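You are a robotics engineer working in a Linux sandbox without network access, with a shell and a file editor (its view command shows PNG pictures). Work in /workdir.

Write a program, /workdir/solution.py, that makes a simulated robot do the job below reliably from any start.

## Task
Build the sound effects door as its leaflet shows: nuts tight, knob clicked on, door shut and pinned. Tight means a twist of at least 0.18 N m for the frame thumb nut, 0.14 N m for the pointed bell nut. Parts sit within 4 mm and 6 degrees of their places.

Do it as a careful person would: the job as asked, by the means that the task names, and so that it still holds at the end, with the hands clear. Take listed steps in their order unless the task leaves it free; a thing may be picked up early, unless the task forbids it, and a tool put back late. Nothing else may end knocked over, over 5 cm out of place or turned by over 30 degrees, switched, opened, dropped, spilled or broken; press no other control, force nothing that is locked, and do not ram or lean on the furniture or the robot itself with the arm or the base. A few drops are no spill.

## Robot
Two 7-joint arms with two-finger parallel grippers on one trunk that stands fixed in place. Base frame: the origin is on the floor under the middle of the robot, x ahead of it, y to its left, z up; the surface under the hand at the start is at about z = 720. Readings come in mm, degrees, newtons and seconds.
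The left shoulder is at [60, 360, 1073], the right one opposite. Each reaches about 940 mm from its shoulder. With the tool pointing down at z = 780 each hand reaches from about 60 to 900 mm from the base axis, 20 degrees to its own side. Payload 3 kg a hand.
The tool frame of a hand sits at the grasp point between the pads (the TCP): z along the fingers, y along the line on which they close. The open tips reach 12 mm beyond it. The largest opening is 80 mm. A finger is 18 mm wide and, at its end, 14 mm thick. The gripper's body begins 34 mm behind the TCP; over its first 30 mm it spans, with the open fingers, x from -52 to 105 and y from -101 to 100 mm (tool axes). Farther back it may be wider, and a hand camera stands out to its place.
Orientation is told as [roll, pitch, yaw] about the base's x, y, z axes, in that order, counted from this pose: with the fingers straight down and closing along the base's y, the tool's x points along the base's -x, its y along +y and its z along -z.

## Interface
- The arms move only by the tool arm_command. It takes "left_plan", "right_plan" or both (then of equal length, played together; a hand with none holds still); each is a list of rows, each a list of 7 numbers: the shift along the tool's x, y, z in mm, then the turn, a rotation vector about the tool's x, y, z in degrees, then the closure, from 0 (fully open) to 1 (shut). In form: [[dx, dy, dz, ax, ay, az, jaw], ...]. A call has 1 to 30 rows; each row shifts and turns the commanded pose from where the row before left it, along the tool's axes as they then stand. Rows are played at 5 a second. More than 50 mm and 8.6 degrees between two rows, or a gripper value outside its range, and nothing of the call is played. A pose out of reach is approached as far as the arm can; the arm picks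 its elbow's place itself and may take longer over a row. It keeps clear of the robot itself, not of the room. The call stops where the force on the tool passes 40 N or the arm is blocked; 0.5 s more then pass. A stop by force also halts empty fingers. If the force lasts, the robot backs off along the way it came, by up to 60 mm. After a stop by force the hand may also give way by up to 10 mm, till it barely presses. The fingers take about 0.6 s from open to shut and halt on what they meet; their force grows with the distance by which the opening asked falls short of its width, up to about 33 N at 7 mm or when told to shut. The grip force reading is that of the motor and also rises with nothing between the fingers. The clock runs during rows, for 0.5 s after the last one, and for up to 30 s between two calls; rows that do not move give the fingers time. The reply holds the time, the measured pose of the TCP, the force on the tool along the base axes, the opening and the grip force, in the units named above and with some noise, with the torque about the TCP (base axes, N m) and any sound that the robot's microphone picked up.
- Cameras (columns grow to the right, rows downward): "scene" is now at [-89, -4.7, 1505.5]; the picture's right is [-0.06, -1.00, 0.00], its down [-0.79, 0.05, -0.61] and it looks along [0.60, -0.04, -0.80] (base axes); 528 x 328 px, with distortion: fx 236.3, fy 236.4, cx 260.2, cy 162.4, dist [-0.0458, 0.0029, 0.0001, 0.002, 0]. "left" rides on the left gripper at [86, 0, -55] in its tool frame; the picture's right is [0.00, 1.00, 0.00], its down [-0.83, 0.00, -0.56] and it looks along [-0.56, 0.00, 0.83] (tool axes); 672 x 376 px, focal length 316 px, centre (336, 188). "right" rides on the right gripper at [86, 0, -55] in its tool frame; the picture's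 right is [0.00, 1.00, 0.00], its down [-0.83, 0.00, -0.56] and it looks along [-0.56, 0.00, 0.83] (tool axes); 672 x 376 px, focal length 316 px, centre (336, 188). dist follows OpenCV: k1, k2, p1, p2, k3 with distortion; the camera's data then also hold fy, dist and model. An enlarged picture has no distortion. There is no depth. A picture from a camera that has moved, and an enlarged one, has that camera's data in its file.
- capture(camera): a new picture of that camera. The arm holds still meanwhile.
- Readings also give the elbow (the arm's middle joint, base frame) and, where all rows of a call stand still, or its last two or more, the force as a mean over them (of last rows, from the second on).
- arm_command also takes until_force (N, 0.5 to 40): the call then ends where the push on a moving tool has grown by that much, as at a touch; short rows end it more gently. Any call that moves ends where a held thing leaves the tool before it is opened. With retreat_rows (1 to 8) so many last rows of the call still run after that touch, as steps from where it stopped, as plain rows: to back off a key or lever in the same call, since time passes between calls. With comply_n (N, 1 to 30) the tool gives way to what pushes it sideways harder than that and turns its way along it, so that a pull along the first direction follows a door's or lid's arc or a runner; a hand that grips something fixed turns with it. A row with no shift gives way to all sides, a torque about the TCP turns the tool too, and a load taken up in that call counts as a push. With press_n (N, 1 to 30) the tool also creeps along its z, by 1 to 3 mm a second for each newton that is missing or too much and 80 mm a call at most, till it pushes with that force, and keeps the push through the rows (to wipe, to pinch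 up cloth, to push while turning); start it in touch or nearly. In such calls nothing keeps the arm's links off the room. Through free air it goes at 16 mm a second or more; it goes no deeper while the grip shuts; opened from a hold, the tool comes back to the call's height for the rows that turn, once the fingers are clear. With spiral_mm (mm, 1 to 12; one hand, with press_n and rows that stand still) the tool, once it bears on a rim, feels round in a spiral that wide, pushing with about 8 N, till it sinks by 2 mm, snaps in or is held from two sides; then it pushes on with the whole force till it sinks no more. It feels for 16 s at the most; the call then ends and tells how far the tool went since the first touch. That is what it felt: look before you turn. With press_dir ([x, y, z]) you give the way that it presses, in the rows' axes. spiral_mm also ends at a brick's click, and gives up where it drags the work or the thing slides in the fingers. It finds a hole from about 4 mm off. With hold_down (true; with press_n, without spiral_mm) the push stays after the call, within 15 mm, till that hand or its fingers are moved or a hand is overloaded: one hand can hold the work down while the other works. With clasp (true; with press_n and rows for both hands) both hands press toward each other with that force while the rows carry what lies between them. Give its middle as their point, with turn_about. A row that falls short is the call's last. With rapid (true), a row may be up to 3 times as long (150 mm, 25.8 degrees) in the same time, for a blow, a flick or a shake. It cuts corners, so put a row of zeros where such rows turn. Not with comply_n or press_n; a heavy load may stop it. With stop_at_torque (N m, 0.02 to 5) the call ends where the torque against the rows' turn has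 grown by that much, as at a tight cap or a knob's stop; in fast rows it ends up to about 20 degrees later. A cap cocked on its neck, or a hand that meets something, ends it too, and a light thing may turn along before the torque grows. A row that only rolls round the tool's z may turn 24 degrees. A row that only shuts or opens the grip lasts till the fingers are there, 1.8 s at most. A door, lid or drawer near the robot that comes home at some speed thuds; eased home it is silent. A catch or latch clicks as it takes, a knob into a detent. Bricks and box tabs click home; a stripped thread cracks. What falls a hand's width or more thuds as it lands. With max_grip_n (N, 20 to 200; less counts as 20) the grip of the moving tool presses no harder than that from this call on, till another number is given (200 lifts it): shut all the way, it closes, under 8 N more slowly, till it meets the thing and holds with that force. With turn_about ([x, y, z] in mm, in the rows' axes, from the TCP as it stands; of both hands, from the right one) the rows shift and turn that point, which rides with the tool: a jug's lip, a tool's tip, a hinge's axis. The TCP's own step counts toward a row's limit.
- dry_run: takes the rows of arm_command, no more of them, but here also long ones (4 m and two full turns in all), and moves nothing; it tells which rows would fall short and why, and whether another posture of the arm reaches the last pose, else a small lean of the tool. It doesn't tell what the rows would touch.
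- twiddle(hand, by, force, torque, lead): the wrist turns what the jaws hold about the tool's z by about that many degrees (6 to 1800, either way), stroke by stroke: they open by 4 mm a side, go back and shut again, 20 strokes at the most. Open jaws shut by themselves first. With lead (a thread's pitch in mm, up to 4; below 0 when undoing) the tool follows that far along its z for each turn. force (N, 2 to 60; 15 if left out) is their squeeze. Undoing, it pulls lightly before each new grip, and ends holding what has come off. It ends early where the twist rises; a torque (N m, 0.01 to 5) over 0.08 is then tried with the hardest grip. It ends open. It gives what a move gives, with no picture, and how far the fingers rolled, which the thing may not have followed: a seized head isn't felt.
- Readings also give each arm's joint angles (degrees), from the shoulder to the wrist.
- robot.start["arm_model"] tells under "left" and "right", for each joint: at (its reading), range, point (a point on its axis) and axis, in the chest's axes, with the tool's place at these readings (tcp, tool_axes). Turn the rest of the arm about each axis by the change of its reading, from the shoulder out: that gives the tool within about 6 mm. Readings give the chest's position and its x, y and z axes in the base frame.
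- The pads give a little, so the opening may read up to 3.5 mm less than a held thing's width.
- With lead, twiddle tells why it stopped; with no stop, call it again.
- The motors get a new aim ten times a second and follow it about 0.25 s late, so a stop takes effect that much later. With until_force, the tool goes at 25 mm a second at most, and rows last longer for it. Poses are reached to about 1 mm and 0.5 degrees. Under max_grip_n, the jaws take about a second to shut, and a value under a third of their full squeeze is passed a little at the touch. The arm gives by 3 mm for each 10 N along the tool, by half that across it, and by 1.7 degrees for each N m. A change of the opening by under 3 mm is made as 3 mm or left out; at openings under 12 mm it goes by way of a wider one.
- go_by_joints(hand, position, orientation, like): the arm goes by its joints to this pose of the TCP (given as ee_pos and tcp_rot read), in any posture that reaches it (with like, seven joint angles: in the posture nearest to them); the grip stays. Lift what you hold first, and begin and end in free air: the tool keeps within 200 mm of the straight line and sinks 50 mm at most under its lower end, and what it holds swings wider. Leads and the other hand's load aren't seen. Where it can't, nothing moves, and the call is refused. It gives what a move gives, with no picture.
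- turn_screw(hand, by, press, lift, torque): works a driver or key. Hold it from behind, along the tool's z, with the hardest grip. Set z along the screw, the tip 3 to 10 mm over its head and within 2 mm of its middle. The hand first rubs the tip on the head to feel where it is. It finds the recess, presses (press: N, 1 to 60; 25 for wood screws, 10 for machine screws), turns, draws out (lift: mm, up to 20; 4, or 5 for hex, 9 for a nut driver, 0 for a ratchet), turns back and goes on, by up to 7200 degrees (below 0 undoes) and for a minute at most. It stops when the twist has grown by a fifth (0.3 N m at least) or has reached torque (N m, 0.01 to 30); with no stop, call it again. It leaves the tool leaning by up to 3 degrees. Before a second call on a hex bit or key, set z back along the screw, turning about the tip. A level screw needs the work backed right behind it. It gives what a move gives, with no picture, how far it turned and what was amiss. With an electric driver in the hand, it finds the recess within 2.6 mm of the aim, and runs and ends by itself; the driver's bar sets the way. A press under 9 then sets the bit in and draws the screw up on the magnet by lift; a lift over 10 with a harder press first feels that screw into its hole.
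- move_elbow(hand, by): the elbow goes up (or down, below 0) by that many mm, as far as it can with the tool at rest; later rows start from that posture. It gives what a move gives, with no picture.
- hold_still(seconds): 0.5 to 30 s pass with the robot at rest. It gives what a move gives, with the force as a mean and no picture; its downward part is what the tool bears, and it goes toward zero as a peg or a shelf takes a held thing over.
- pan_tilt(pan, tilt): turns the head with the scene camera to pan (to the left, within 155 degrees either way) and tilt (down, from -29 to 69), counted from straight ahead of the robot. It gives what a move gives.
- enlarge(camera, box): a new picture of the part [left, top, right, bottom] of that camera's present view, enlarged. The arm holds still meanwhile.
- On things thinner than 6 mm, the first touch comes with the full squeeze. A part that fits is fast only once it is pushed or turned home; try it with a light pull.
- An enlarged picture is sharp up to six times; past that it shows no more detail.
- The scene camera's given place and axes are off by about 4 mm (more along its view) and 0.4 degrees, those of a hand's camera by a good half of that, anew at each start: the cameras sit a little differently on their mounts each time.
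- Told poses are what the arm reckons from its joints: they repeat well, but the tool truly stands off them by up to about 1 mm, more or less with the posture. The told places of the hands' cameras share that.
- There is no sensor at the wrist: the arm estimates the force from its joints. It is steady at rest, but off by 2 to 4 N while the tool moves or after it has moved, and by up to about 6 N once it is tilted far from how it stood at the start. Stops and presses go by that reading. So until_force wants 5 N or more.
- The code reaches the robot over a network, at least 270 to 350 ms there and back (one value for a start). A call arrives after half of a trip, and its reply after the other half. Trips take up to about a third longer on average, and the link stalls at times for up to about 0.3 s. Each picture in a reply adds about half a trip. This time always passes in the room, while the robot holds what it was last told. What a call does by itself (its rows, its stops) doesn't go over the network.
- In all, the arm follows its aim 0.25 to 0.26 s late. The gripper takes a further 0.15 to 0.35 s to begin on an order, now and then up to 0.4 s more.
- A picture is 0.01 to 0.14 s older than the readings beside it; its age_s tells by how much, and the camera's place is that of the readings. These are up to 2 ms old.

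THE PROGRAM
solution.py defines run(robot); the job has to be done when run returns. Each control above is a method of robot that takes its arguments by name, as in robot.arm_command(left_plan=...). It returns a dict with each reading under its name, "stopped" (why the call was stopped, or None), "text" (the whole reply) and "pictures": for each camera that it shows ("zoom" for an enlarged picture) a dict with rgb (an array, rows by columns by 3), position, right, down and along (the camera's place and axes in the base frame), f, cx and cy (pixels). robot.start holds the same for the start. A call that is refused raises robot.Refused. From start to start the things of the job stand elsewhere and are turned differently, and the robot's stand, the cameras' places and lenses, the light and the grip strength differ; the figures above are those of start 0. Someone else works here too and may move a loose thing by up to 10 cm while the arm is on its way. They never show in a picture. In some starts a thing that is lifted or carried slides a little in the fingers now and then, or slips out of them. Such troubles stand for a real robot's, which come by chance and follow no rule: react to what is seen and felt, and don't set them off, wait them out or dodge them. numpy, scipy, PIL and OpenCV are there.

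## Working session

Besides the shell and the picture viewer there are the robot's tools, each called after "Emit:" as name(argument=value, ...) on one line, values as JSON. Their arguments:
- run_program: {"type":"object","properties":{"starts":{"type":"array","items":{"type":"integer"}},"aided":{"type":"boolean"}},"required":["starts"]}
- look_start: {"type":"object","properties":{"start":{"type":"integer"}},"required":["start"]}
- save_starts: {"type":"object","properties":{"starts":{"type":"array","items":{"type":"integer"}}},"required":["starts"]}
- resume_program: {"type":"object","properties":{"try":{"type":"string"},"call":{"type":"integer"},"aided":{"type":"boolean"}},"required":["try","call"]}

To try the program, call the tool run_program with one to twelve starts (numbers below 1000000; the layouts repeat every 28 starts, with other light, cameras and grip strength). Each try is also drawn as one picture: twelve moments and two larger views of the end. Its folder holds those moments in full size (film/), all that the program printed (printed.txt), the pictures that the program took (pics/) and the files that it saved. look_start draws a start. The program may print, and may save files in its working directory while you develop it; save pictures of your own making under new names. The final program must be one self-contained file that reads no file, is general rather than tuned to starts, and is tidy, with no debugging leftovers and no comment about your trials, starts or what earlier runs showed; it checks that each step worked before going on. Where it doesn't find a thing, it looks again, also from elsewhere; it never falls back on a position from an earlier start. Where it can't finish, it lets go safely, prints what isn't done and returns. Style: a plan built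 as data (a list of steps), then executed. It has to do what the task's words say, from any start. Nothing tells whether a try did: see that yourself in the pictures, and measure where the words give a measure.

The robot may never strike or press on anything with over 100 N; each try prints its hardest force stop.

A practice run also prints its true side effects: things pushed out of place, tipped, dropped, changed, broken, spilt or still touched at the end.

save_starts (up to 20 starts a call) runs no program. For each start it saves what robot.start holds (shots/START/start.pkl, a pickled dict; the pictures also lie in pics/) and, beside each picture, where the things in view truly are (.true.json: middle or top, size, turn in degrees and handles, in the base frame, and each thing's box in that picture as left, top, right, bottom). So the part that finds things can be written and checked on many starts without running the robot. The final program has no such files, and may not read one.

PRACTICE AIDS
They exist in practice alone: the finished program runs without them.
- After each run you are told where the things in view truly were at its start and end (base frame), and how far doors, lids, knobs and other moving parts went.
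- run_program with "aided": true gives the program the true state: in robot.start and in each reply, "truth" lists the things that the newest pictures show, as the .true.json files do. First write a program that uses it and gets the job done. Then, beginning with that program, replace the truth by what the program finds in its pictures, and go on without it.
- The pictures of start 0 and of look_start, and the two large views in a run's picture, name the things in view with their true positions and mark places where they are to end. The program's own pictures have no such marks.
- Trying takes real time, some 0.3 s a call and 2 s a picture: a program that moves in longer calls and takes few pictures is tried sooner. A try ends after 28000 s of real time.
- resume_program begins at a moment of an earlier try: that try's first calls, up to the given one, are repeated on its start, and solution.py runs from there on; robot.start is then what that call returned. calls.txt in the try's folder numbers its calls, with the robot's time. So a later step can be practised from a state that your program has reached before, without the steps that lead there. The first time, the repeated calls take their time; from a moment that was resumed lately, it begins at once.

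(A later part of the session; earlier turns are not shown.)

```bash
cd /workdir && ls && wc -l src/* dev/*.py && cat build.sh && cat src/00_head.py src/10_geometry.py src/20_shapes.py
```

```text
__pycache__
build.sh
dev
mont.py
pics
pk.py
runs
shots
solution.py
src
start0
truthtab.py
v
    16 src/00_head.py
    73 src/10_geometry.py
   151 src/20_shapes.py
   140 src/30_parts.py
    57 src/40_picture.py
   125 src/45_fit.py
   183 src/50_kinematics.py
    85 src/55_grips.py
   196 src/60_arm.py
   106 src/70_cell.py
   241 src/75_choice.py
   248 src/80_skills.py
    59 src/90_plan.py
    34 dev/a1.py
    76 dev/dims.py
    22 dev/e1.py
    14 dev/e2.py
    37 dev/e3.py
    30 dev/e4.py
    49 dev/e5.py
    23 dev/e6.py
    10 dev/e7.py
    28 dev/e8.py
    11 dev/env.py
    94 dev/harness.py
     8 dev/lg.py
    48 dev/lib0.py
    28 dev/m5.py
    29 dev/m6.py
    78 dev/model0.py
    21 dev/p1.py
    19 dev/p2.py
    18 dev/p3.py
     3 dev/resume.py
    27 dev/vm.py
  2387 total
#!/bin/bash
cd /workdir; cat src/*.py > solution.py
if [ -n "$1" ]; then cat dev/harness.py "$@" >> solution.py; fi
python3 -m py_compile solution.py
"""Builds the sound effects door as its leaflet shows.

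Lengths are in mm and angles in degrees; poses are 4x4 matrices in the base frame.
Seen from the front of the finished door, a part's x points right, y back and z up.
"""
import contextlib
import functools
import itertools
from dataclasses import dataclass

import cv2
import numpy as np
from scipy.sparse.csgraph import dijkstra
from scipy.spatial import cKDTree
from scipy.spatial.transform import Rotation


# ---------------------------------------------------------------- geometry

X, Y, Z = np.eye(3)
TABLE_Z = 720.0
TOOL_DOWN = np.diag([-1.0, 1.0, -1.0, 1.0])


def unit(v):
    v = np.asarray(v, float)
    return v / np.maximum(np.linalg.norm(v, axis=-1, keepdims=True), 1e-12)


def dot(a, b):
    return np.einsum("...i,...i->...", a, b)


def frame(rotation=np.eye(3), position=(0, 0, 0)):
    pose = np.eye(4)
    pose[:3, :3], pose[:3, 3] = rotation, position
    return pose


def shift(*xyz):
    return frame(position=xyz[0] if len(xyz) == 1 else xyz)


def turn(axis, degrees):
    return frame(Rotation.from_rotvec(unit(axis) * degrees, degrees=True).as_matrix())


def inv(pose):
    return frame(pose[:3, :3].T, -pose[:3, :3].T @ pose[:3, 3])


def apply(pose, points):
    return np.asarray(points, float) @ pose[:3, :3].T + pose[:3, 3]


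def twist(pose):
    """A pose as its shift and its rotation vector."""
    return np.r_[pose[:3, 3], Rotation.from_matrix(pose[:3, :3]).as_rotvec(degrees=True)]


def from_twist(six):
    return frame(Rotation.from_rotvec(six[3:], degrees=True).as_matrix(), six[:3])


def gap(a, b):
    """The distance and the angle between two poses."""
    step = twist(inv(a) @ b)
    return np.linalg.norm(step[:3]), np.linalg.norm(step[3:])


def angle_between(a, b):
    return np.degrees(np.arccos(np.clip(dot(unit(a), unit(b)), -1, 1)))


def align(a, b):
    """The smallest turn that takes direction a to direction b."""
    axis = np.cross(a, b)
    if np.linalg.norm(axis) < 1e-9:
        axis = np.cross(a, X if abs(unit(a)[0]) < 0.9 else Y)
    return turn(axis, angle_between(a, b))


def heading(degrees):
    return np.array([np.cos(np.radians(degrees)), np.sin(np.radians(degrees)), 0.0])


def azimuth(v):
    return np.degrees(np.arctan2(v[1], v[0]))


# ---------------------------------------------------------------- shapes


class Shape:
    """A rigid thing made of boxes, turned bodies and flat outlines.

    An edge sample holds its point, its tangent, the normals of the two faces that
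    meet there, the radius by which it is rounded and whether it shows as a crease.
    A solid holds its pose, its half size and whether it is round about its z.
    """

    PITCH = 0.8

    def __init__(self):
        self.edges = np.zeros((0, 14))
        self.cones = []
        self.solids = []

    def _add(self, points, tangents, normal1, normal2, rounding, crease):
        columns = [points, tangents, normal1, normal2, [rounding, crease]]
        rows = [np.broadcast_to(c, (len(points), np.shape(c)[-1])) for c in columns]
        self.edges = np.vstack([self.edges, np.hstack(rows)])

    def line(self, a, b, normal1, normal2, rounding=0.0, crease=1.0):
        length = np.linalg.norm(b - a)
        if length > 2.0:
            along = np.arange(0.8, length - 0.7, self.PITCH)[:, None]
            self._add(a + along * unit(b - a), unit(b - a), normal1, normal2, rounding, crease)
        return self

    def box(self, low, high, rounding=0.0, at=np.eye(4), edges=True):
        low, high = np.array(low, float), np.array(high, float)
        pose, half = at @ shift((low + high) / 2), (high - low) / 2
        self.solids.append((pose, half, False))
        axes, inner = pose[:3, :3].T, half - rounding
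        for i, s, t in itertools.product(range(3 if edges else 0), (-1, 1), (-1, 1)):
            j, k = (i + 1) % 3, (i + 2) % 3
            middle = pose[:3, 3] + s * inner[j] * axes[j] + t * inner[k] * axes[k]
            self.line(middle - inner[i] * axes[i], middle + inner[i] * axes[i],
                      s * axes[j], t * axes[k], rounding, 0.4 if rounding else 1.0)
        return self

    def outline(self, low, high):
        """A flat rectangle that faces up or to the front."""
        low, high = np.array(low, float), np.array(high, float)
        normal = Z if low[2] == high[2] else -Y
        across = (high - low) * X
        corners = [low, low + across, high, high - across]
        for a, b in zip(corners, corners[1:] + corners[:1]):
            self.line(a, b, normal, normal)
        return self

    def ring(self, radius, height, normal1=(0, 1), normal2=(0, 1), at=np.eye(4), crease=1.0):
        """A circle round the z of at; the normals are given as (outward, upward)."""
        angles = np.linspace(0, 2 * np.pi, int(2 * np.pi * radius / self.PITCH) + 6, endpoint=False)
        out = np.c_[np.cos(angles), np.sin(angles), 0 * angles] @ at[:3, :3].T
        axis = at[:3, 2]
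        self._add(at[:3, 3] + radius * out + height * axis, np.cross(axis, out),
                  normal1[0] * out + normal1[1] * axis, normal2[0] * out + normal2[1] * axis, 0.0, crease)
        return self

    def lathe(self, profile, at=np.eye(4)):
        """A turned body; its profile of (radius, height) runs from the bottom up."""
        profile = np.array(profile, float)
        steps = np.diff(profile, axis=0)
        normals = [(0, -1), *unit(np.c_[steps[:, 1], -steps[:, 0]]), (0, 1)]
        for (radius, height), below, above in zip(profile, normals, normals[1:]):
            self.ring(radius, height, below, above, at, float(angle_between(below, above) > 55))
        for a, b, normal in zip(profile, profile[1:], normals[1:]):
            if b[1] - a[1] > 0.4:
                self.cones.append((at, a, b, normal))
                radius = (a[0] + b[0]) / 2
                half = np.array([radius, radius, (b[1] - a[1]) / 2])
                self.solids.append((at @ shift(0, 0, (a[1] + b[1]) / 2), half, True))
        return self

    def contour(self, eye):
        """Points, tangents, outward directions and weights of the edges that face the eye."""
        point, tangent, normal1, normal2 = (self.edges[:, i:i + 3] for i in (0, 3, 6, 9))
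        sight = unit(eye - point)
        facing1, facing2 = dot(normal1, sight), dot(normal2, sight)
        crease = (facing1 > 0) & (facing2 > 0)
        across = unit(np.cross(tangent, sight))
        across *= np.where(dot(across, normal1 + normal2) < 0, -1, 1)[:, None]
        point = point + self.edges[:, 12:13] * np.where(crease[:, None], unit(normal1 + normal2), across)
        weight = np.where(crease, self.edges[:, 13], 1.0) * (np.maximum(facing1, facing2) > 0.05)
        weight = weight * (np.abs(dot(tangent, sight)) < 0.97)
        found = [np.c_[point, tangent, weight][weight > 0]]
        for at, a, b, normal in self.cones:
            local = apply(inv(at), eye)
            cosine = (normal @ a - normal[1] * local[2]) / max(normal[0] * np.hypot(*local[:2]), 1e-9)
            length = np.linalg.norm(b - a)
            if abs(cosine) < 0.97 and length > 1.5:
                along = np.arange(0.5, length - 0.4, self.PITCH)[:, None] / length
                for side in (-1, 1):
                    out = heading(azimuth(local) + side * np.degrees(np.arccos(cosine)))
                    ends = apply(at, [a[0] * out + a[1] * Z, b[0] * out + b[1] * Z])
                    run = ends[1] - ends[0]
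                    found.append(np.c_[ends[0] + along * run, along * 0 + unit(run), along * 0 + 1])
        found = np.vstack(found)
        return found[:, :3], found[:, 3:6], found[:, 6]

    def placed(self, pose):
        return [(pose @ at, half, is_round) for at, half, is_round in self.solids]


def skin(solids, spacing=5.0):
    """Points all over the surfaces of some solids."""
    found = [np.zeros((0, 3))]
    for pose, half, is_round in solids:
        ticks = [np.linspace(-h, h, int(2 * h / spacing) + 2) for h in half]
        grid = np.stack(np.meshgrid(*ticks), axis=-1).reshape(-1, 3)
        grid = grid[np.any(np.abs(grid) >= half - 1e-6, axis=1)]
        if is_round:
            grid[:, :2] = unit(grid[:, :2]) * np.abs(grid[:, :2]).max(axis=1, keepdims=True)
        found.append(apply(pose, grid))
    return np.vstack(found)


def distance_to(local, half, is_round):
    """The distance of points, given in a solid's own axes, from that solid (below 0 inside)."""
    over = np.abs(local) - half
    if is_round:
        over = np.stack([np.hypot(local[..., 0], local[..., 1]) - half[0], over[..., 2]], axis=-1)
    return np.linalg.norm(np.maximum(over, 0), axis=-1) + np.minimum(over.max(axis=-1), 0)


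def hidden(points, eye, solids, grown=-0.35):
    """Which points a solid hides from the eye."""
    blocked = np.zeros(len(points), bool)
    rays = points - eye
    lengths = np.linalg.norm(rays, axis=1)
    for pose, half, is_round in solids:
        half = np.maximum(half + grown, 0.05)
        to_solid = pose[:3, 3] - eye
        near = np.flatnonzero(to_solid @ to_solid - (rays @ to_solid / lengths) ** 2 < half @ half)
        if not len(near):
            continue
        origin, ray = apply(inv(pose), eye), rays[near] @ pose[:3, :3] + 1e-9
        first, second = (-half - origin) / ray, (half - origin) / ray
        enter, leave = np.minimum(first, second), np.maximum(first, second)
        if is_round:
            a, b = dot(ray[:, :2], ray[:, :2]), ray[:, :2] @ origin[:2]
            square = b * b - a * (origin[:2] @ origin[:2] - half[0] ** 2)
            root = np.sqrt(np.maximum(square, 0))
            enter[:, :2], leave[:, :2] = ((-b - root) / a)[:, None], ((-b + root) / a)[:, None]
        enter, leave = enter.max(axis=1), leave.min(axis=1)
        blocked[near] |= (enter < leave) & (enter > 0) & (enter < 1)
    return blocked
```

```bash
cd /workdir && cat src/30_parts.py src/40_picture.py src/45_fit.py
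```

```text
# ---------------------------------------------------------------- the kit

SOCKET_X, SOCKET_Y = 70.0, 16.1
PLINTH_HEIGHT, POST_HEIGHT, TENON_LENGTH, STUD_TOP = 40.0, 165.2, 32.0, 195.2
PINTLE = np.array([6.0, -22.5, 23.8])
KNUCKLE = np.array([-63.3, -14.55, 20.15])
HINGE_SPACING = 94.35
LATCH_EYE = np.array([-4.0, -27.9, 96.15])
HASP_EYE = np.array([66.35, -19.95, 101.5])
SPINDLE = shift(30.8, -7.85, 58.15) @ turn(X, 90)
DOOR_BACK = 13.85
DOOR_HEIGHT, LINTEL_HEIGHT, PILLAR_TOP, BELL_STUD_TOP = 157.0, 17.8, 39.3, 53.0
PIN_SHANK, PIN_LENGTH = 26.1, 42.0
LEAFLET_PAGE = shift(0, -94.2, 0) @ turn(X, -28.8)


def plinth_shape():
    shape = Shape().box((-115, -62.5, -38), (115, 62.5, 0), 1.4).outline((-45.1, -52.05, 0.5), (45.1, -21.9, 0.5))
    for x in (-SOCKET_X, SOCKET_X):
        shape.outline((x - 10, SOCKET_Y - 10, 0), (x + 10, SOCKET_Y + 10, 0))
    return shape


def post_shape():
    shape = Shape().box((-14, -14, 0), (14, 14, POST_HEIGHT), 1.0)
    shape.box((-9.9, -9.9, -TENON_LENGTH), (9.9, 9.9, 1), 1.0)
    return shape.lathe([(2.9, POST_HEIGHT), (2.9, STUD_TOP - 1.5), (1.7, STUD_TOP)])


def hinge_post_shape():
    shape = post_shape()
    for low, tip in ((0, 20.2), (HINGE_SPACING, 15.2)):
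        at = shift(PINTLE + low * Z)
        shape.box((-13, 7.15, -17), (6.9, 8.5, -0.9), at=at).box((-5.8, -4.9, -6.75), (5.8, 8.5, 0), 0.5, at)
        shape.lathe([(2.5, 0), (2.5, tip - 2), (1.3, tip)], at)
    return shape


def latch_post_shape():
    shape = post_shape().box((-23.1, -0.8, 3.8), (-13, 7, 161.4), 0.7).box((-13, -15, 74.3), (6.8, -14, 96.1))
    at = shift(LATCH_EYE)
    return shape.lathe([(7.75, -8.1), (7.75, 0)], at).ring(4.7, 0, at=at)


def door_shape():
    shape = Shape().box((-52.6, -6, 0), (52.6, 6, DOOR_HEIGHT), 0.7)
    for low in (0, HINGE_SPACING):
        at = shift(KNUCKLE + low * Z)
        shape.lathe([(6.2, 0), (6.2, 11)], at).ring(3.4, 11, at=at).box((13.3, 6.55, 0.8), (44.1, 9, 11.6), at=at)
    at = shift(HASP_EYE)
    shape.lathe([(7.8, -7), (7.8, 0)], at).ring(4.6, 0, at=at).box((26.7, -8, 92), (52, -5, 103.5))
    return shape.lathe([(11, -2.8), (11, 0)], SPINDLE).lathe([(2.75, 0), (2.75, 8.3), (1.75, 9.3)], SPINDLE)


def lintel_shape():
    shape = Shape().box((-98, -14, 0), (98, 14, LINTEL_HEIGHT))
    for x in (-SOCKET_X, SOCKET_X):
        shape.ring(3.8, LINTEL_HEIGHT, at=shift(x, 0, 0))
    shape.lathe([(6.8, LINTEL_HEIGHT), (6.8, PILLAR_TOP - 1), (5.8, PILLAR_TOP)])
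    return shape.lathe([(3, PILLAR_TOP), (3, BELL_STUD_TOP - 1.5), (2, BELL_STUD_TOP)]).ring(2, BELL_STUD_TOP)


def dome_shape():
    shape = Shape().lathe([(25, 0), (25, 9.2), (21.1, 14.8), (11.9, 18.4)]).ring(25, 9.2, (1, 0), (0.8, 0.6))
    return shape.ring(11.9, 18.4).ring(3.1, 18.4, crease=2.0)


def rest_shape():
    shape = Shape().box((-40, -30, 0), (40, 30, 7.2), 0.7)
    return shape.box((-40, -16.6, 7), (40, -6.85, 23.6), 0.7).box((-40, 6.85, 7), (40, 16.6, 23.6), 0.7)


def leaflet_shape():
    shape = Shape().box((-210, 0, 0), (210, 2, 300), at=LEAFLET_PAGE)
    return shape.box((-200, 0, 0), (200, 2, 262), at=shift(0, 94, 0) @ turn(X, 10), edges=False)


SHAPES = {
    "plinth": plinth_shape(),
    "hinge post": hinge_post_shape(),
    "latch post": latch_post_shape(),
    "door": door_shape(),
    "lintel": lintel_shape(),
    "thumb nut": Shape().lathe([(7.7, 0), (7.7, 4.2)]).lathe([(12.9, 4.2), (12.9, 15)]).ring(3.05, 15),
    "bell nut": Shape().lathe([(10.75, 0), (10.75, 14.2), (6.7, 20.4), (0.9, 23.5)]),
    "dome": dome_shape(),
    "knob": Shape().lathe([(7.9, 0), (7.9, 12)]).lathe([(10, 12), (13.45, 13.7), (13.45, 22.5), (12.9, 23.8),
                                                        (8.2, 26.5)]),
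    "pin": Shape().lathe([(1.4, 0), (2.8, 4), (2.8, PIN_SHANK)]).lathe([(6.7, PIN_SHANK), (6.7, 40.5),
                                                                        (5.4, PIN_LENGTH)]),
    "door rest": rest_shape(),
    "pin block": Shape().box((-18, -18, 0), (18, 18, 30), 1.0).outline((-3.3, -3.3, 30), (3.3, 3.3, 30)),
    "leaflet": leaflet_shape(),
}
ROUND = ("thumb nut", "bell nut", "dome", "knob", "pin")


def resting(kind, up, raised=0.0):
    """A part's pose over the spot of the table on which it rests with this direction up."""
    turned = align(up, Z)
    points = apply(turned, skin(SHAPES[kind].solids, 2.0))
    low, high = points.min(axis=0), points.max(axis=0)
    return shift(-(low[0] + high[0]) / 2, -(low[1] + high[1]) / 2, raised - low[2]) @ turned


def on_table(x, y, yaw):
    return shift(x, y, TABLE_Z) @ turn(Z, yaw)


LAID_OUT = {kind: np.eye(4) for kind in SHAPES} | {
    "plinth": shift(0, 0, PLINTH_HEIGHT), "door": shift(0, 0, 8), "pin": resting("pin", Y),
    "hinge post": resting("hinge post", -Y), "latch post": resting("latch post", -Y)}


class Thing:
    """A part of the kit, or something that stands beside it."""

    def __init__(self, name, kind):
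        self.name, self.kind, self.shape = name, kind, SHAPES[kind]
        self.skin = skin(self.shape.solids, 10.0 if kind == "leaflet" else 4.0)
        spins = 12 if kind in ROUND else 2 if kind == "lintel" else 1
        self.symmetries = np.array([turn(Z, 360 * i / spins) for i in range(spins)])
        self.pose, self.rest = None, LAID_OUT[kind]
        self.fitted_by = None

    def spot(self):
        """The spot of the table on which it rests."""
        ground = self.pose @ inv(self.rest)
        return on_table(*ground[:2, 3], azimuth(ground[:3, 0]))

    def spin(self, symmetry):
        """Counts its axes anew; it stays as it is."""
        self.pose, self.rest = self.pose @ symmetry, self.rest @ symmetry

    def solids(self):
        return self.shape.placed(self.pose)

    def points(self):
        return apply(self.pose, self.skin)

# ---------------------------------------------------------------- pictures


def told_pose(data):
    axes = Rotation.from_matrix(np.array([data["right"], data["down"], data["along"]]).T)
    return frame(axes.as_matrix(), data["position"])


class Picture:
    """A picture without distortion.

    Its camera sits at lens on a carrier (a tool, or the head) that stood at stance;
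    blockers are the solids of the robot at that moment.
    """

    def __init__(self, data, camera, stance, lens, blockers):
        self.camera, self.stance, self.lens, self.blockers = camera, stance, lens, blockers
        self.rgb, self.eye = data["rgb"], stance @ lens
        self.f, self.centre = data["f"], np.array([data["cx"], data["cy"]]) - 0.5
        self.size = np.array(self.rgb.shape[1::-1])
        self._smooth = {}

    def project(self, points):
        return self.pixels(apply(inv(self.eye), points))

    def pixels(self, local):
        return local[..., :2] / np.maximum(local[..., 2:], 1.0) * self.f + self.centre

    def shows(self, pixels, border=0):
        return np.all((pixels >= border) & (pixels <= self.size - 1 - border), axis=-1)

    def smooth(self, sigma):
        if sigma not in self._smooth:
            lifted = np.sqrt(self.rgb.astype(np.float32) + 12) * 22
            self._smooth[sigma] = cv2.GaussianBlur(lifted, (0, 0), sigma)
        return self._smooth[sigma]

    def edges_near(self, pixels, normals, reach):
        """Offsets and strengths of the strongest colour steps along each normal."""
        step = max(0.5, reach / 16)
        image = self.smooth(0.7 if step < 1 else 1.4)
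        offsets = np.arange(-reach - 2 * step, reach + 2.1 * step, step)
        tangents = normals[:, ::-1] * (1, -1)
        profile = 0
        for slide in (-1.5, 0, 1.5):
            at = (pixels + slide * tangents)[:, None] + offsets[None, :, None] * normals[:, None]
            profile = profile + cv2.remap(image, at.astype(np.float32), None, cv2.INTER_CUBIC,
                                          borderMode=cv2.BORDER_REPLICATE) / 3
        slope = np.linalg.norm(profile[:, 2:] - profile[:, :-2], axis=2) / (2 * min(step, 1.0))
        before, middle, after = slope[:, :-2], slope[:, 1:-1], slope[:, 2:]
        strength = np.where((middle >= before) & (middle > after), middle, 0)
        between = 0.5 * (after - before) / np.maximum(2 * middle - before - after, 1e-6)
        best = np.argsort(-strength, axis=1)[:, :4]
        found = offsets[2:-2] + step * np.clip(between, -0.5, 0.5)
        return np.take_along_axis(found, best, 1), np.take_along_axis(strength, best, 1)


# ---------------------------------------------------------------- fitting shapes to pictures


class Unknown:
    """A pose to be refined, with the spread (mm, degrees, own axes) of its first guess."""

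    def __init__(self, pose, spread):
        self.guess, self.pose = pose, pose
        self.stiffness = np.diag(1 / np.square(np.maximum(spread, 1e-3)))
        self.error = np.array(spread, float)


def chain_pose(chain):
    """The product of a list of poses and unknown poses."""
    pose = np.eye(4)
    for link in chain:
        pose = pose @ getattr(link, "pose", link)
    return pose


def chain_slopes(chain, points, directions):
    """How far each unknown's twist moves the points along the directions."""
    pose = np.eye(4)
    for link in chain:
        pose = pose @ getattr(link, "pose", link)
        if isinstance(link, Unknown):
            arm, along = apply(inv(pose), points), directions @ pose[:3, :3]
            yield link, np.c_[along, np.radians(np.cross(arm, along))]


class Match:
    """The visible edges of one shape in one picture, and the colour steps found near them."""

    def __init__(self, picture, eye_chain, shape, chain, solids, reach_mm):
        self.picture, self.eye_chain, self.chain = picture, eye_chain, chain
        eye, pose = chain_pose(eye_chain), chain_pose(chain)
        points, tangents, weights = shape.contour(apply(inv(pose), eye[:3, 3]))
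        local = apply(inv(eye) @ pose, points)
        keep = np.flatnonzero((local[:, 2] > 20) & picture.shows(picture.pixels(local), 5))
        self.mm = np.median(local[keep, 2]) / picture.f if len(keep) else 1.0
        stride = max(1, int(3 * self.mm / Shape.PITCH), len(keep) // 700)
        keep = keep[::stride]
        keep = keep[~hidden(apply(pose, points[keep]), eye[:3, 3], solids)]
        self.points, self.weights = points[keep], weights[keep]
        if len(keep):
            self.origins = picture.pixels(local[keep])
            ahead = picture.pixels(apply(inv(eye) @ pose, self.points + 0.1 * tangents[keep]))
            self.normals = unit(ahead - self.origins)[:, ::-1] * (1, -1)
            self.reach = float(np.clip(reach_mm / self.mm, 2.5, 48))
            self.offsets, strengths = picture.edges_near(self.origins, self.normals, self.reach)
            self.trust = strengths ** 2 / (strengths ** 2 + 25) * (strengths > 2.5)
            self.trust *= np.sqrt(strengths / np.maximum(strengths[:, :1], 1e-6))

    def misses(self):
        """How far (pixels) each found step lies from where its edge is now expected."""
        local = apply(inv(chain_pose(self.eye_chain)) @ chain_pose(self.chain), self.points)
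        moved = dot(self.picture.pixels(local) - self.origins, self.normals)
        return self.offsets - moved[:, None], local

    def equations(self, narrowing):
        misses, local = self.misses()
        width = max(self.reach * narrowing, 0.8, 0.12 / self.mm)
        fits = self.trust / (1 + (misses / width) ** 2) ** 2
        pick = np.argmax(fits, axis=1)[:, None]
        miss, weight = np.take_along_axis(misses, pick, 1)[:, 0], np.take_along_axis(fits, pick, 1)[:, 0]
        eye, pose = chain_pose(self.eye_chain), chain_pose(self.chain)
        per_mm = np.c_[self.normals, -dot(self.normals, local[:, :2]) / local[:, 2]] * self.picture.f / local[:, 2:]
        points, directions = apply(pose, self.points), per_mm @ eye[:3, :3].T
        slopes = [*chain_slopes(self.chain, points, directions),
                  *chain_slopes(self.eye_chain, points, -directions)]
        noise = 0.4 + 0.15 / self.mm
        return slopes, miss, weight * self.weights * min(1.0, 150 / len(miss)) / noise ** 2

    def biases(self):
        """The errors (pixels) that all samples share: small shifts of the outline, and its swelling."""
        outward = self.origins - self.origins.mean(axis=0)
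        swell = dot(outward, self.normals) / max(np.sqrt(dot(outward, outward).mean()), 1.0)
        return np.c_[0.08 * self.normals, 0.25 * swell] / self.mm

    def agreement(self):
        """The weight of the edges that were found where expected, and of all edges."""
        close = np.abs(self.misses()[0]) < max(1.0, 0.35 / self.mm)
        return self.weights @ np.any(close & (self.trust > 0.3), axis=1), self.weights.sum()


def fit(views, items, blockers=(), reaches=(5, 2.5, 1.2, 0.8)):
    """Refines all unknown poses so that the shapes' edges lie on the pictures' edges.

    views holds (picture, chain of its camera, solids that hide things in it alone, own items),
    items holds (shape, chain). Returns for each item the share of its edges that were found.
    """
    chains = [v[1] for v in views] + [c for v in views for _, c in v[3]] + [c for _, c in items]
    unknowns = list({id(u): u for chain in chains for u in chain if isinstance(u, Unknown)}.values())
    column = {id(u): slice(6 * i, 6 * i + 6) for i, u in enumerate(unknowns)}
    for reach in reaches:
        solids = list(blockers) + [s for shape, chain in items for s in shape.placed(chain_pose(chain))]
        matches = [(i, Match(picture, eye_chain, shape, chain, solids + extra, reach))
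                   for picture, eye_chain, extra, own in views
                   for i, (shape, chain) in enumerate(list(items) + list(own))]
        matches = [(i, match) for i, match in matches if len(match.points)]
        for narrowing in (0.8, 0.5, 0.35, 0.25, 0.2, 0.2):
            normal, pull = np.zeros((6 * len(unknowns),) * 2), np.zeros(6 * len(unknowns))
            for u in unknowns:
                normal[column[id(u)], column[id(u)]] = u.stiffness
                pull[column[id(u)]] = -u.stiffness @ twist(inv(u.guess) @ u.pose)
            for _, match in matches:
                slopes, miss, weight = match.equations(narrowing)
                rows = np.zeros((len(miss), len(pull)))
                for u, slope in slopes:
                    rows[:, column[id(u)]] += slope
                biases = match.biases()
                shared = biases.T * weight
                weighted = rows.T * weight - (shared @ rows).T @ np.linalg.solve(np.eye(3) + shared @ biases, shared)
                normal += weighted @ rows
                pull += weighted @ miss
            step = np.linalg.solve(normal, pull)
            for u in unknowns:
                u.pose = u.pose @ from_twist(step[column[id(u)]])
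    errors = np.sqrt(np.diag(np.linalg.inv(normal)))
    for u in unknowns:
        u.error = errors[column[id(u)]]
    totals = [sum((np.array(m.agreement()) for j, m in matches if j == i), np.zeros(2)) for i in range(len(items))]
    return [found / max(expected, 10.0) for found, expected in totals]
```

```bash
cd /workdir && cat src/50_kinematics.py src/55_grips.py
```

```text
# ---------------------------------------------------------------- the arms' build

LINKS = [turn(X, tilt) @ shift(out, 0, up) for out, up, tilt in (
    (0, 0, 0), (0, 0, -90), (0, 316, 90), (82.5, 0, 90), (-82.5, 384, -90), (0, 0, 90), (88, 0, 90))]
FLANGE_TO_TOOL = shift(0, 0, 207) @ turn(Z, 180)
EASY_POSTURE = np.array([0.0, 0, 0, -110, 0, 130, 0])
LENS = shift(85.63, 0, -54.55) @ turn(Y, -34.1) @ turn(Z, 90)
HAND_VIEW = np.array([1.0, 0.56])
PAD_MIDDLE = 3.5
MOST_STRAIN = 4.0


def slab(low, high, at=np.eye(4)):
    return Shape().box(low, high, at=at, edges=False).solids[0]


def rod(a, b, radius):
    a, b = np.array(a, float), np.array(b, float)
    return shift((a + b) / 2) @ align(Z, b - a), np.array([radius, radius, np.linalg.norm(b - a) / 2]), True


ARM_SOLIDS = [
    (2, rod((0, 0, -316), (0, 0, 0), 65)),
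    (3, rod((0, 0, -80), (0, 0, 80), 70)),
    (4, rod((0, 0, -384), (0, 0, -200), 60)),
    (4, slab((-52, -10, -230), (52, 128, 52))),
    (5, rod((0, 0, -48), (0, 0, 20), 50)),
    (5, slab((0, -48, -42), (88, 50, 42))),
]
PALM_SOLIDS = [
    slab((-21, -103, -100), (21, 103, -34)),
    slab((-32, -32, -102), (32, 32, -85)),
    slab((-53, -18, -82), (-28, 18, -44)),
    slab((-14, -16, -15), (14, 16, 15), shift(94, 0, -66) @ turn(Y, -34)),
    rod((30, 0, -92), (90, 0, -66), 8),
    slab((-32, -92, -152), (32, 92, -100)),
    rod((0, 0, -292), (0, 0, -108), 46),
]
FINGER_SOLIDS = [
    slab((-8.8, 0, -5.5), (8.8, 14.5, 12)),
    slab((-9.6, 8, -16), (9.6, 21, -5.5)),
    slab((-10.5, 13, -34), (10.5, 26, -16)),
]
FINGER_EDGES = [
    ((-8.75, 1.5, -5.65), (-8.75, 7, -5.65)), ((8.75, 1.5, -5.55), (8.75, 8, -5.55)),
    ((8.75, 9.8, -5), (8.75, 9.8, 9)), ((8.75, 14.7, -5), (8.75, 14.6, 9)), ((6.5, 2, 11.6), (6.5, 13, 11.6)),
    ((8.75, 16.05, -6), (10.5, 24.35, -21)), ((-8.75, 7.95, -6), (-10.5, 17.1, -21)),
]


def open_fingers():
    """The edges of the wide open fingers that the hand's own camera sees."""
    shape, facing = Shape(), unit(X - Z)
    for ends, side in itertools.product(FINGER_EDGES, (1, -1)):
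        shape.line(*(np.add(ends, 40 * Y) * (1, side, 1)), facing, facing)
    return shape


def hand_solids(tools, openings):
    """The solids of a hand, each with its poses for many tool poses."""
    spread = np.tile(np.eye(4), (len(tools), 1, 1))
    spread[:, 1, 3] = np.divide(openings, 2)
    fingers = [tools @ side @ spread for side in (np.eye(4), turn(Z, 180))]
    return carry(tools, PALM_SOLIDS) + [solid for finger in fingers for solid in carry(finger, FINGER_SOLIDS)]


def carry(poses, solids):
    return [(poses @ at, half, is_round) for at, half, is_round in solids]


def single(solids):
    """Solids that were given with many poses, in the first of these."""
    return [(poses[0], half, is_round) for poses, half, is_round in solids]


def every(solids):
    return [(pose, half, is_round) for poses, half, is_round in solids for pose in poses]


class Kinematics:
    """One arm's joints. Angles are counted alike for both arms, whose readings mirror each other."""

    def __init__(self, side, start):
        model = start["arm_model"][side]
        mirror = 1 if side == "right" else -1
        self.signs, self.zeros = np.array([mirror, 1, mirror, -1, mirror, -1, mirror]), 180.0 * np.eye(7)[5]
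        self.shoulder = np.add(start["chest position"], model["point"][0])
        self.low, self.high = np.sort(self.from_reading(np.array(model["range"]).T), axis=0)

    def from_reading(self, angles):
        return self.signs * np.asarray(angles) + self.zeros

    def to_reading(self, joints):
        return (joints - self.zeros) * self.signs

    def frames(self, joints):
        """The poses of the seven links and of the tool, for many postures at once."""
        angles = np.radians(joints)
        spins = np.zeros(angles.shape + (4, 4)) + np.eye(4)
        spins[..., 0, 0] = spins[..., 1, 1] = np.cos(angles)
        spins[..., 1, 0], spins[..., 0, 1] = np.sin(angles), -np.sin(angles)
        poses = [shift(self.shoulder)]
        for i, link in enumerate(LINKS):
            poses.append(poses[-1] @ link @ spins[..., i, :, :])
        return np.stack(poses[1:] + [poses[-1] @ FLANGE_TO_TOOL], axis=-3)

    def tool(self, joints):
        return self.frames(joints)[..., 7, :, :]

    def link_solids(self, joints):
        frames = self.frames(np.atleast_2d(joints))
        return [(frames[:, link] @ at, half, is_round) for link, (at, half, is_round) in ARM_SOLIDS]

    def solve(self, goals, joints, rounds=12, ease=0.0):
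        """Postures near the given ones that reach the goals, and which of them do."""
        joints = np.array(joints, float)
        for done in range(rounds + 1):
            frames = self.frames(joints)
            tool, axes = frames[:, 7], frames[:, :7, :3, 2]
            spin = Rotation.from_matrix(goals[:, :3, :3] @ tool[:, :3, :3].transpose(0, 2, 1))
            miss = np.c_[(goals[:, :3, 3] - tool[:, :3, 3]) / 300, spin.as_rotvec()]
            if done == rounds:
                return joints, np.linalg.norm(miss, axis=1) < 0.003
            slopes = np.concatenate([np.cross(axes, tool[:, None, :3, 3] - frames[:, :7, :3, 3]) / 300, axes], axis=2)
            inverse = slopes @ np.linalg.inv(slopes.transpose(0, 2, 1) @ slopes + 5e-4 * np.eye(6))
            wish = np.radians(self.relief(joints)) * ease * (done < rounds - 6)
            step = wish + (inverse @ (miss - dot(slopes.transpose(0, 2, 1), wish[:, None]))[..., None])[..., 0]
            step *= np.minimum(1, 0.4 / np.maximum(np.abs(step).max(axis=1, keepdims=True), 1e-9))
            joints = np.clip(joints + np.degrees(step), self.low + 2, self.high - 2)

    def relief(self, joints):
        """The change of each joint that would ease the posture."""
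        pushed = np.maximum(self.low + 30 - joints, 0) - np.maximum(joints - self.high + 30, 0)
        return (EASY_POSTURE - joints) * np.array([0.2, 0.1, 0.6, 0, 0.25, 0, 0]) + pushed

    def strain(self, joints):
        """Near 0 for an easy posture; above 1 close to a joint's end or to full stretch."""
        room = np.minimum(joints - self.low, self.high - joints)
        room[..., 3] = np.minimum(room[..., 3], -joints[..., 3] - 27)
        cramped = (np.maximum(30 - room, 0) / 20) ** 3
        twisted = (joints - EASY_POSTURE) / np.array([200, 200, 100, 1e4, 220, 300, 500])
        return cramped.sum(axis=-1) + (twisted ** 2).sum(axis=-1)

    def postures(self, goals):
        """For each goal a few postures that reach it, with their strains (infinite for a miss)."""
        spins = (-150, -50, 50, 150)
        seeds = np.tile(EASY_POSTURE, (len(goals), len(spins), 1))
        seeds[..., 0] = azimuth((goals[:, :3, 3] - 200 * goals[:, :3, 2] - self.shoulder).T)[:, None]
        seeds[..., 6] = np.clip(spins, self.low[6] + 10, self.high[6] - 10)
        joints, reached = self.solve(np.repeat(goals, len(spins), axis=0), seeds.reshape(-1, 7), 36, 0.5)
        strain = np.where(reached, self.strain(joints), np.inf)
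        return joints.reshape(seeds.shape), strain.reshape(seeds.shape[:2])


def height_over_table(solids):
    """The height of the lowest point of solids, each given with many poses, for each of these poses."""
    heights = []
    for poses, half, is_round in solids:
        up = np.abs(poses[:, 2, :3])
        below = np.hypot(up[:, 0], up[:, 1]) * half[0] + up[:, 2] * half[2] if is_round else up @ half
        heights.append(poses[:, 2, 3] - below - TABLE_Z)
    return np.min(heights, axis=0)


class Room:
    """What an arm must keep clear of: the table and points on all things."""

    def __init__(self, points):
        self.points, self.tree = points, cKDTree(points)

    def clearance(self, solids, enough=30.0, table=True):
        """The least distance from solids, each given with many poses, for each of these poses."""
        least = np.minimum(height_over_table(solids) if table else np.inf, np.full(len(solids[0][0]), float(enough)))
        for poses, half, is_round in solids:
            span = np.linalg.norm(half[1:] if is_round else half)
            nearest = self.tree.query(poses[:, :3, 3], distance_upper_bound=span + enough)[0]
            for i in np.flatnonzero((nearest - span < least) & (least > -5)):
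                near = self.points[self.tree.query_ball_point(poses[i, :3, 3], span + max(least[i], 0) + 1e-3)]
                local = (near - poses[i, :3, 3]) @ poses[i, :3, :3]
                least[i] = distance_to(local, half, is_round).min(initial=least[i])
        return least



# ---------------------------------------------------------------- ways to hold a part


class Grip:
    """A pose of the tool in a part's frame, with the openings on the part and clear of it."""

    def __init__(self, tool, width, cost):
        self.tool, self.width, self.opening, self.cost = tool, width, width + 9, cost
        self.tilt = angle_between(tool[:3, 2], -Z)


def holds(point, closing, width, tilts, cost=0.0, untilted=-Z):
    """Pads round a point and closing along a line, with the tool tilted about that line (0 is from the top)."""
    found = []
    for tilt, side in itertools.product(tilts, (1, -1)):
        along, across = apply(turn(closing, tilt), untilted), side * closing
        pads = frame(np.array([np.cross(across, along), across, along]).T, point)
        found.append(Grip(pads @ shift(0, 0, -PAD_MIDDLE), width, cost))
    return found


def tip_drop(tilt):
    """How far the fingertips' lowest corner lies under the middle of the pads."""
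    return 8.5 * abs(np.cos(np.radians(tilt))) + 8.75 * abs(np.sin(np.radians(tilt)))


def upright_holds(width, tips, tilts=(0, 20, 35, 45)):
    """Holds on a round part that keep the fingertips so high over its foot."""
    return [grip for tilt in tilts for grip in holds((0, 0, tips + tip_drop(tilt)), Y, width, [tilt], tilt / 200)]


def post_holds(x, y, width, middle):
    return (holds((x, y, 151), X, width, range(-120, 121, 15))
            + holds((x, y, middle), X, width, (70, 90, 110), 0.1)
            + holds((0, -1, -17), X, 20, (90, 105, 120, 135), 0.4))


def pin_holds():
    found = holds((0, 0, 42), Y, 13.5, (0, 10, 20), 0.1)
    for tilt in (40, 50, 65, 90, 115, 130):
        found += holds((tip_drop(90 - tilt) - 4.8, 0, 35), Y, 13.5, [tilt])
    for tilt in (65, 90, 115):
        found += holds((tip_drop(90 - tilt) - 4.8, 0, 14), Y, 5.6, [tilt], 0.3)
    for tilt in (0, 20, -20, 40, -40):
        found += holds((tip_drop(tilt) - 4.8, 0, PIN_LENGTH / 2), Z, PIN_LENGTH, [tilt], 0.8, -X)
    return found


HOLDS = {
    "hinge post": post_holds(0, -1, 28, 75),
    "latch post": post_holds(-4.55, 1, 37, 45),
    "door": holds((0, 0, 146), Y, 12, (0, 15, 30, -15, -30)),
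    "lintel": [grip for x in (36, -36, 52, -52, 87, -87) for tilt in (0, 20, -20)
               for grip in holds((x, 0, 3 + tip_drop(tilt)), Y, 28, [tilt], abs(x) / 300 + abs(tilt) / 200)],
    "thumb nut": upright_holds(25.5, 3.5),
    "bell nut": upright_holds(21.5, 3.0),
    "dome": upright_holds(50, 2.0),
    "knob": upright_holds(27, 9.0, (0, 20, 35, 45, 55)),
    "pin": pin_holds(),
}


def hands_of(grips, spin=np.eye(4), back=0.0):
    tools = spin @ np.array([grip.tool for grip in grips]) @ shift(0, 0, -back)
    return hand_solids(tools, [grip.opening for grip in grips])


@functools.cache
def grips_for(kind):
    """All grips on a kind of part in which only the pads touch it."""
    clear = Room(skin(SHAPES[kind].solids, 2.5)).clearance(hands_of(HOLDS[kind]), table=False)
    return [grip for grip, room in zip(HOLDS[kind], clear) if room > 2.5]


@functools.cache
def partners(kind, first):
    """The grips in which a second hand can take a part from the first, with the part's spin between them."""
    room = Room(skin([solid for back in (0, 40) for solid in single(hands_of([first], back=back))], 6.0))
    found = {}
    for spin in (turn(Z, 90), np.eye(4)) if kind in ROUND else (np.eye(4),):
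        clear = np.min([room.clearance(hands_of(grips_for(kind), spin, back), 8, False) for back in (0, 40)], axis=0)
        found |= {grip: spin for grip, free in zip(grips_for(kind), clear) if free > 4}
    return found
```

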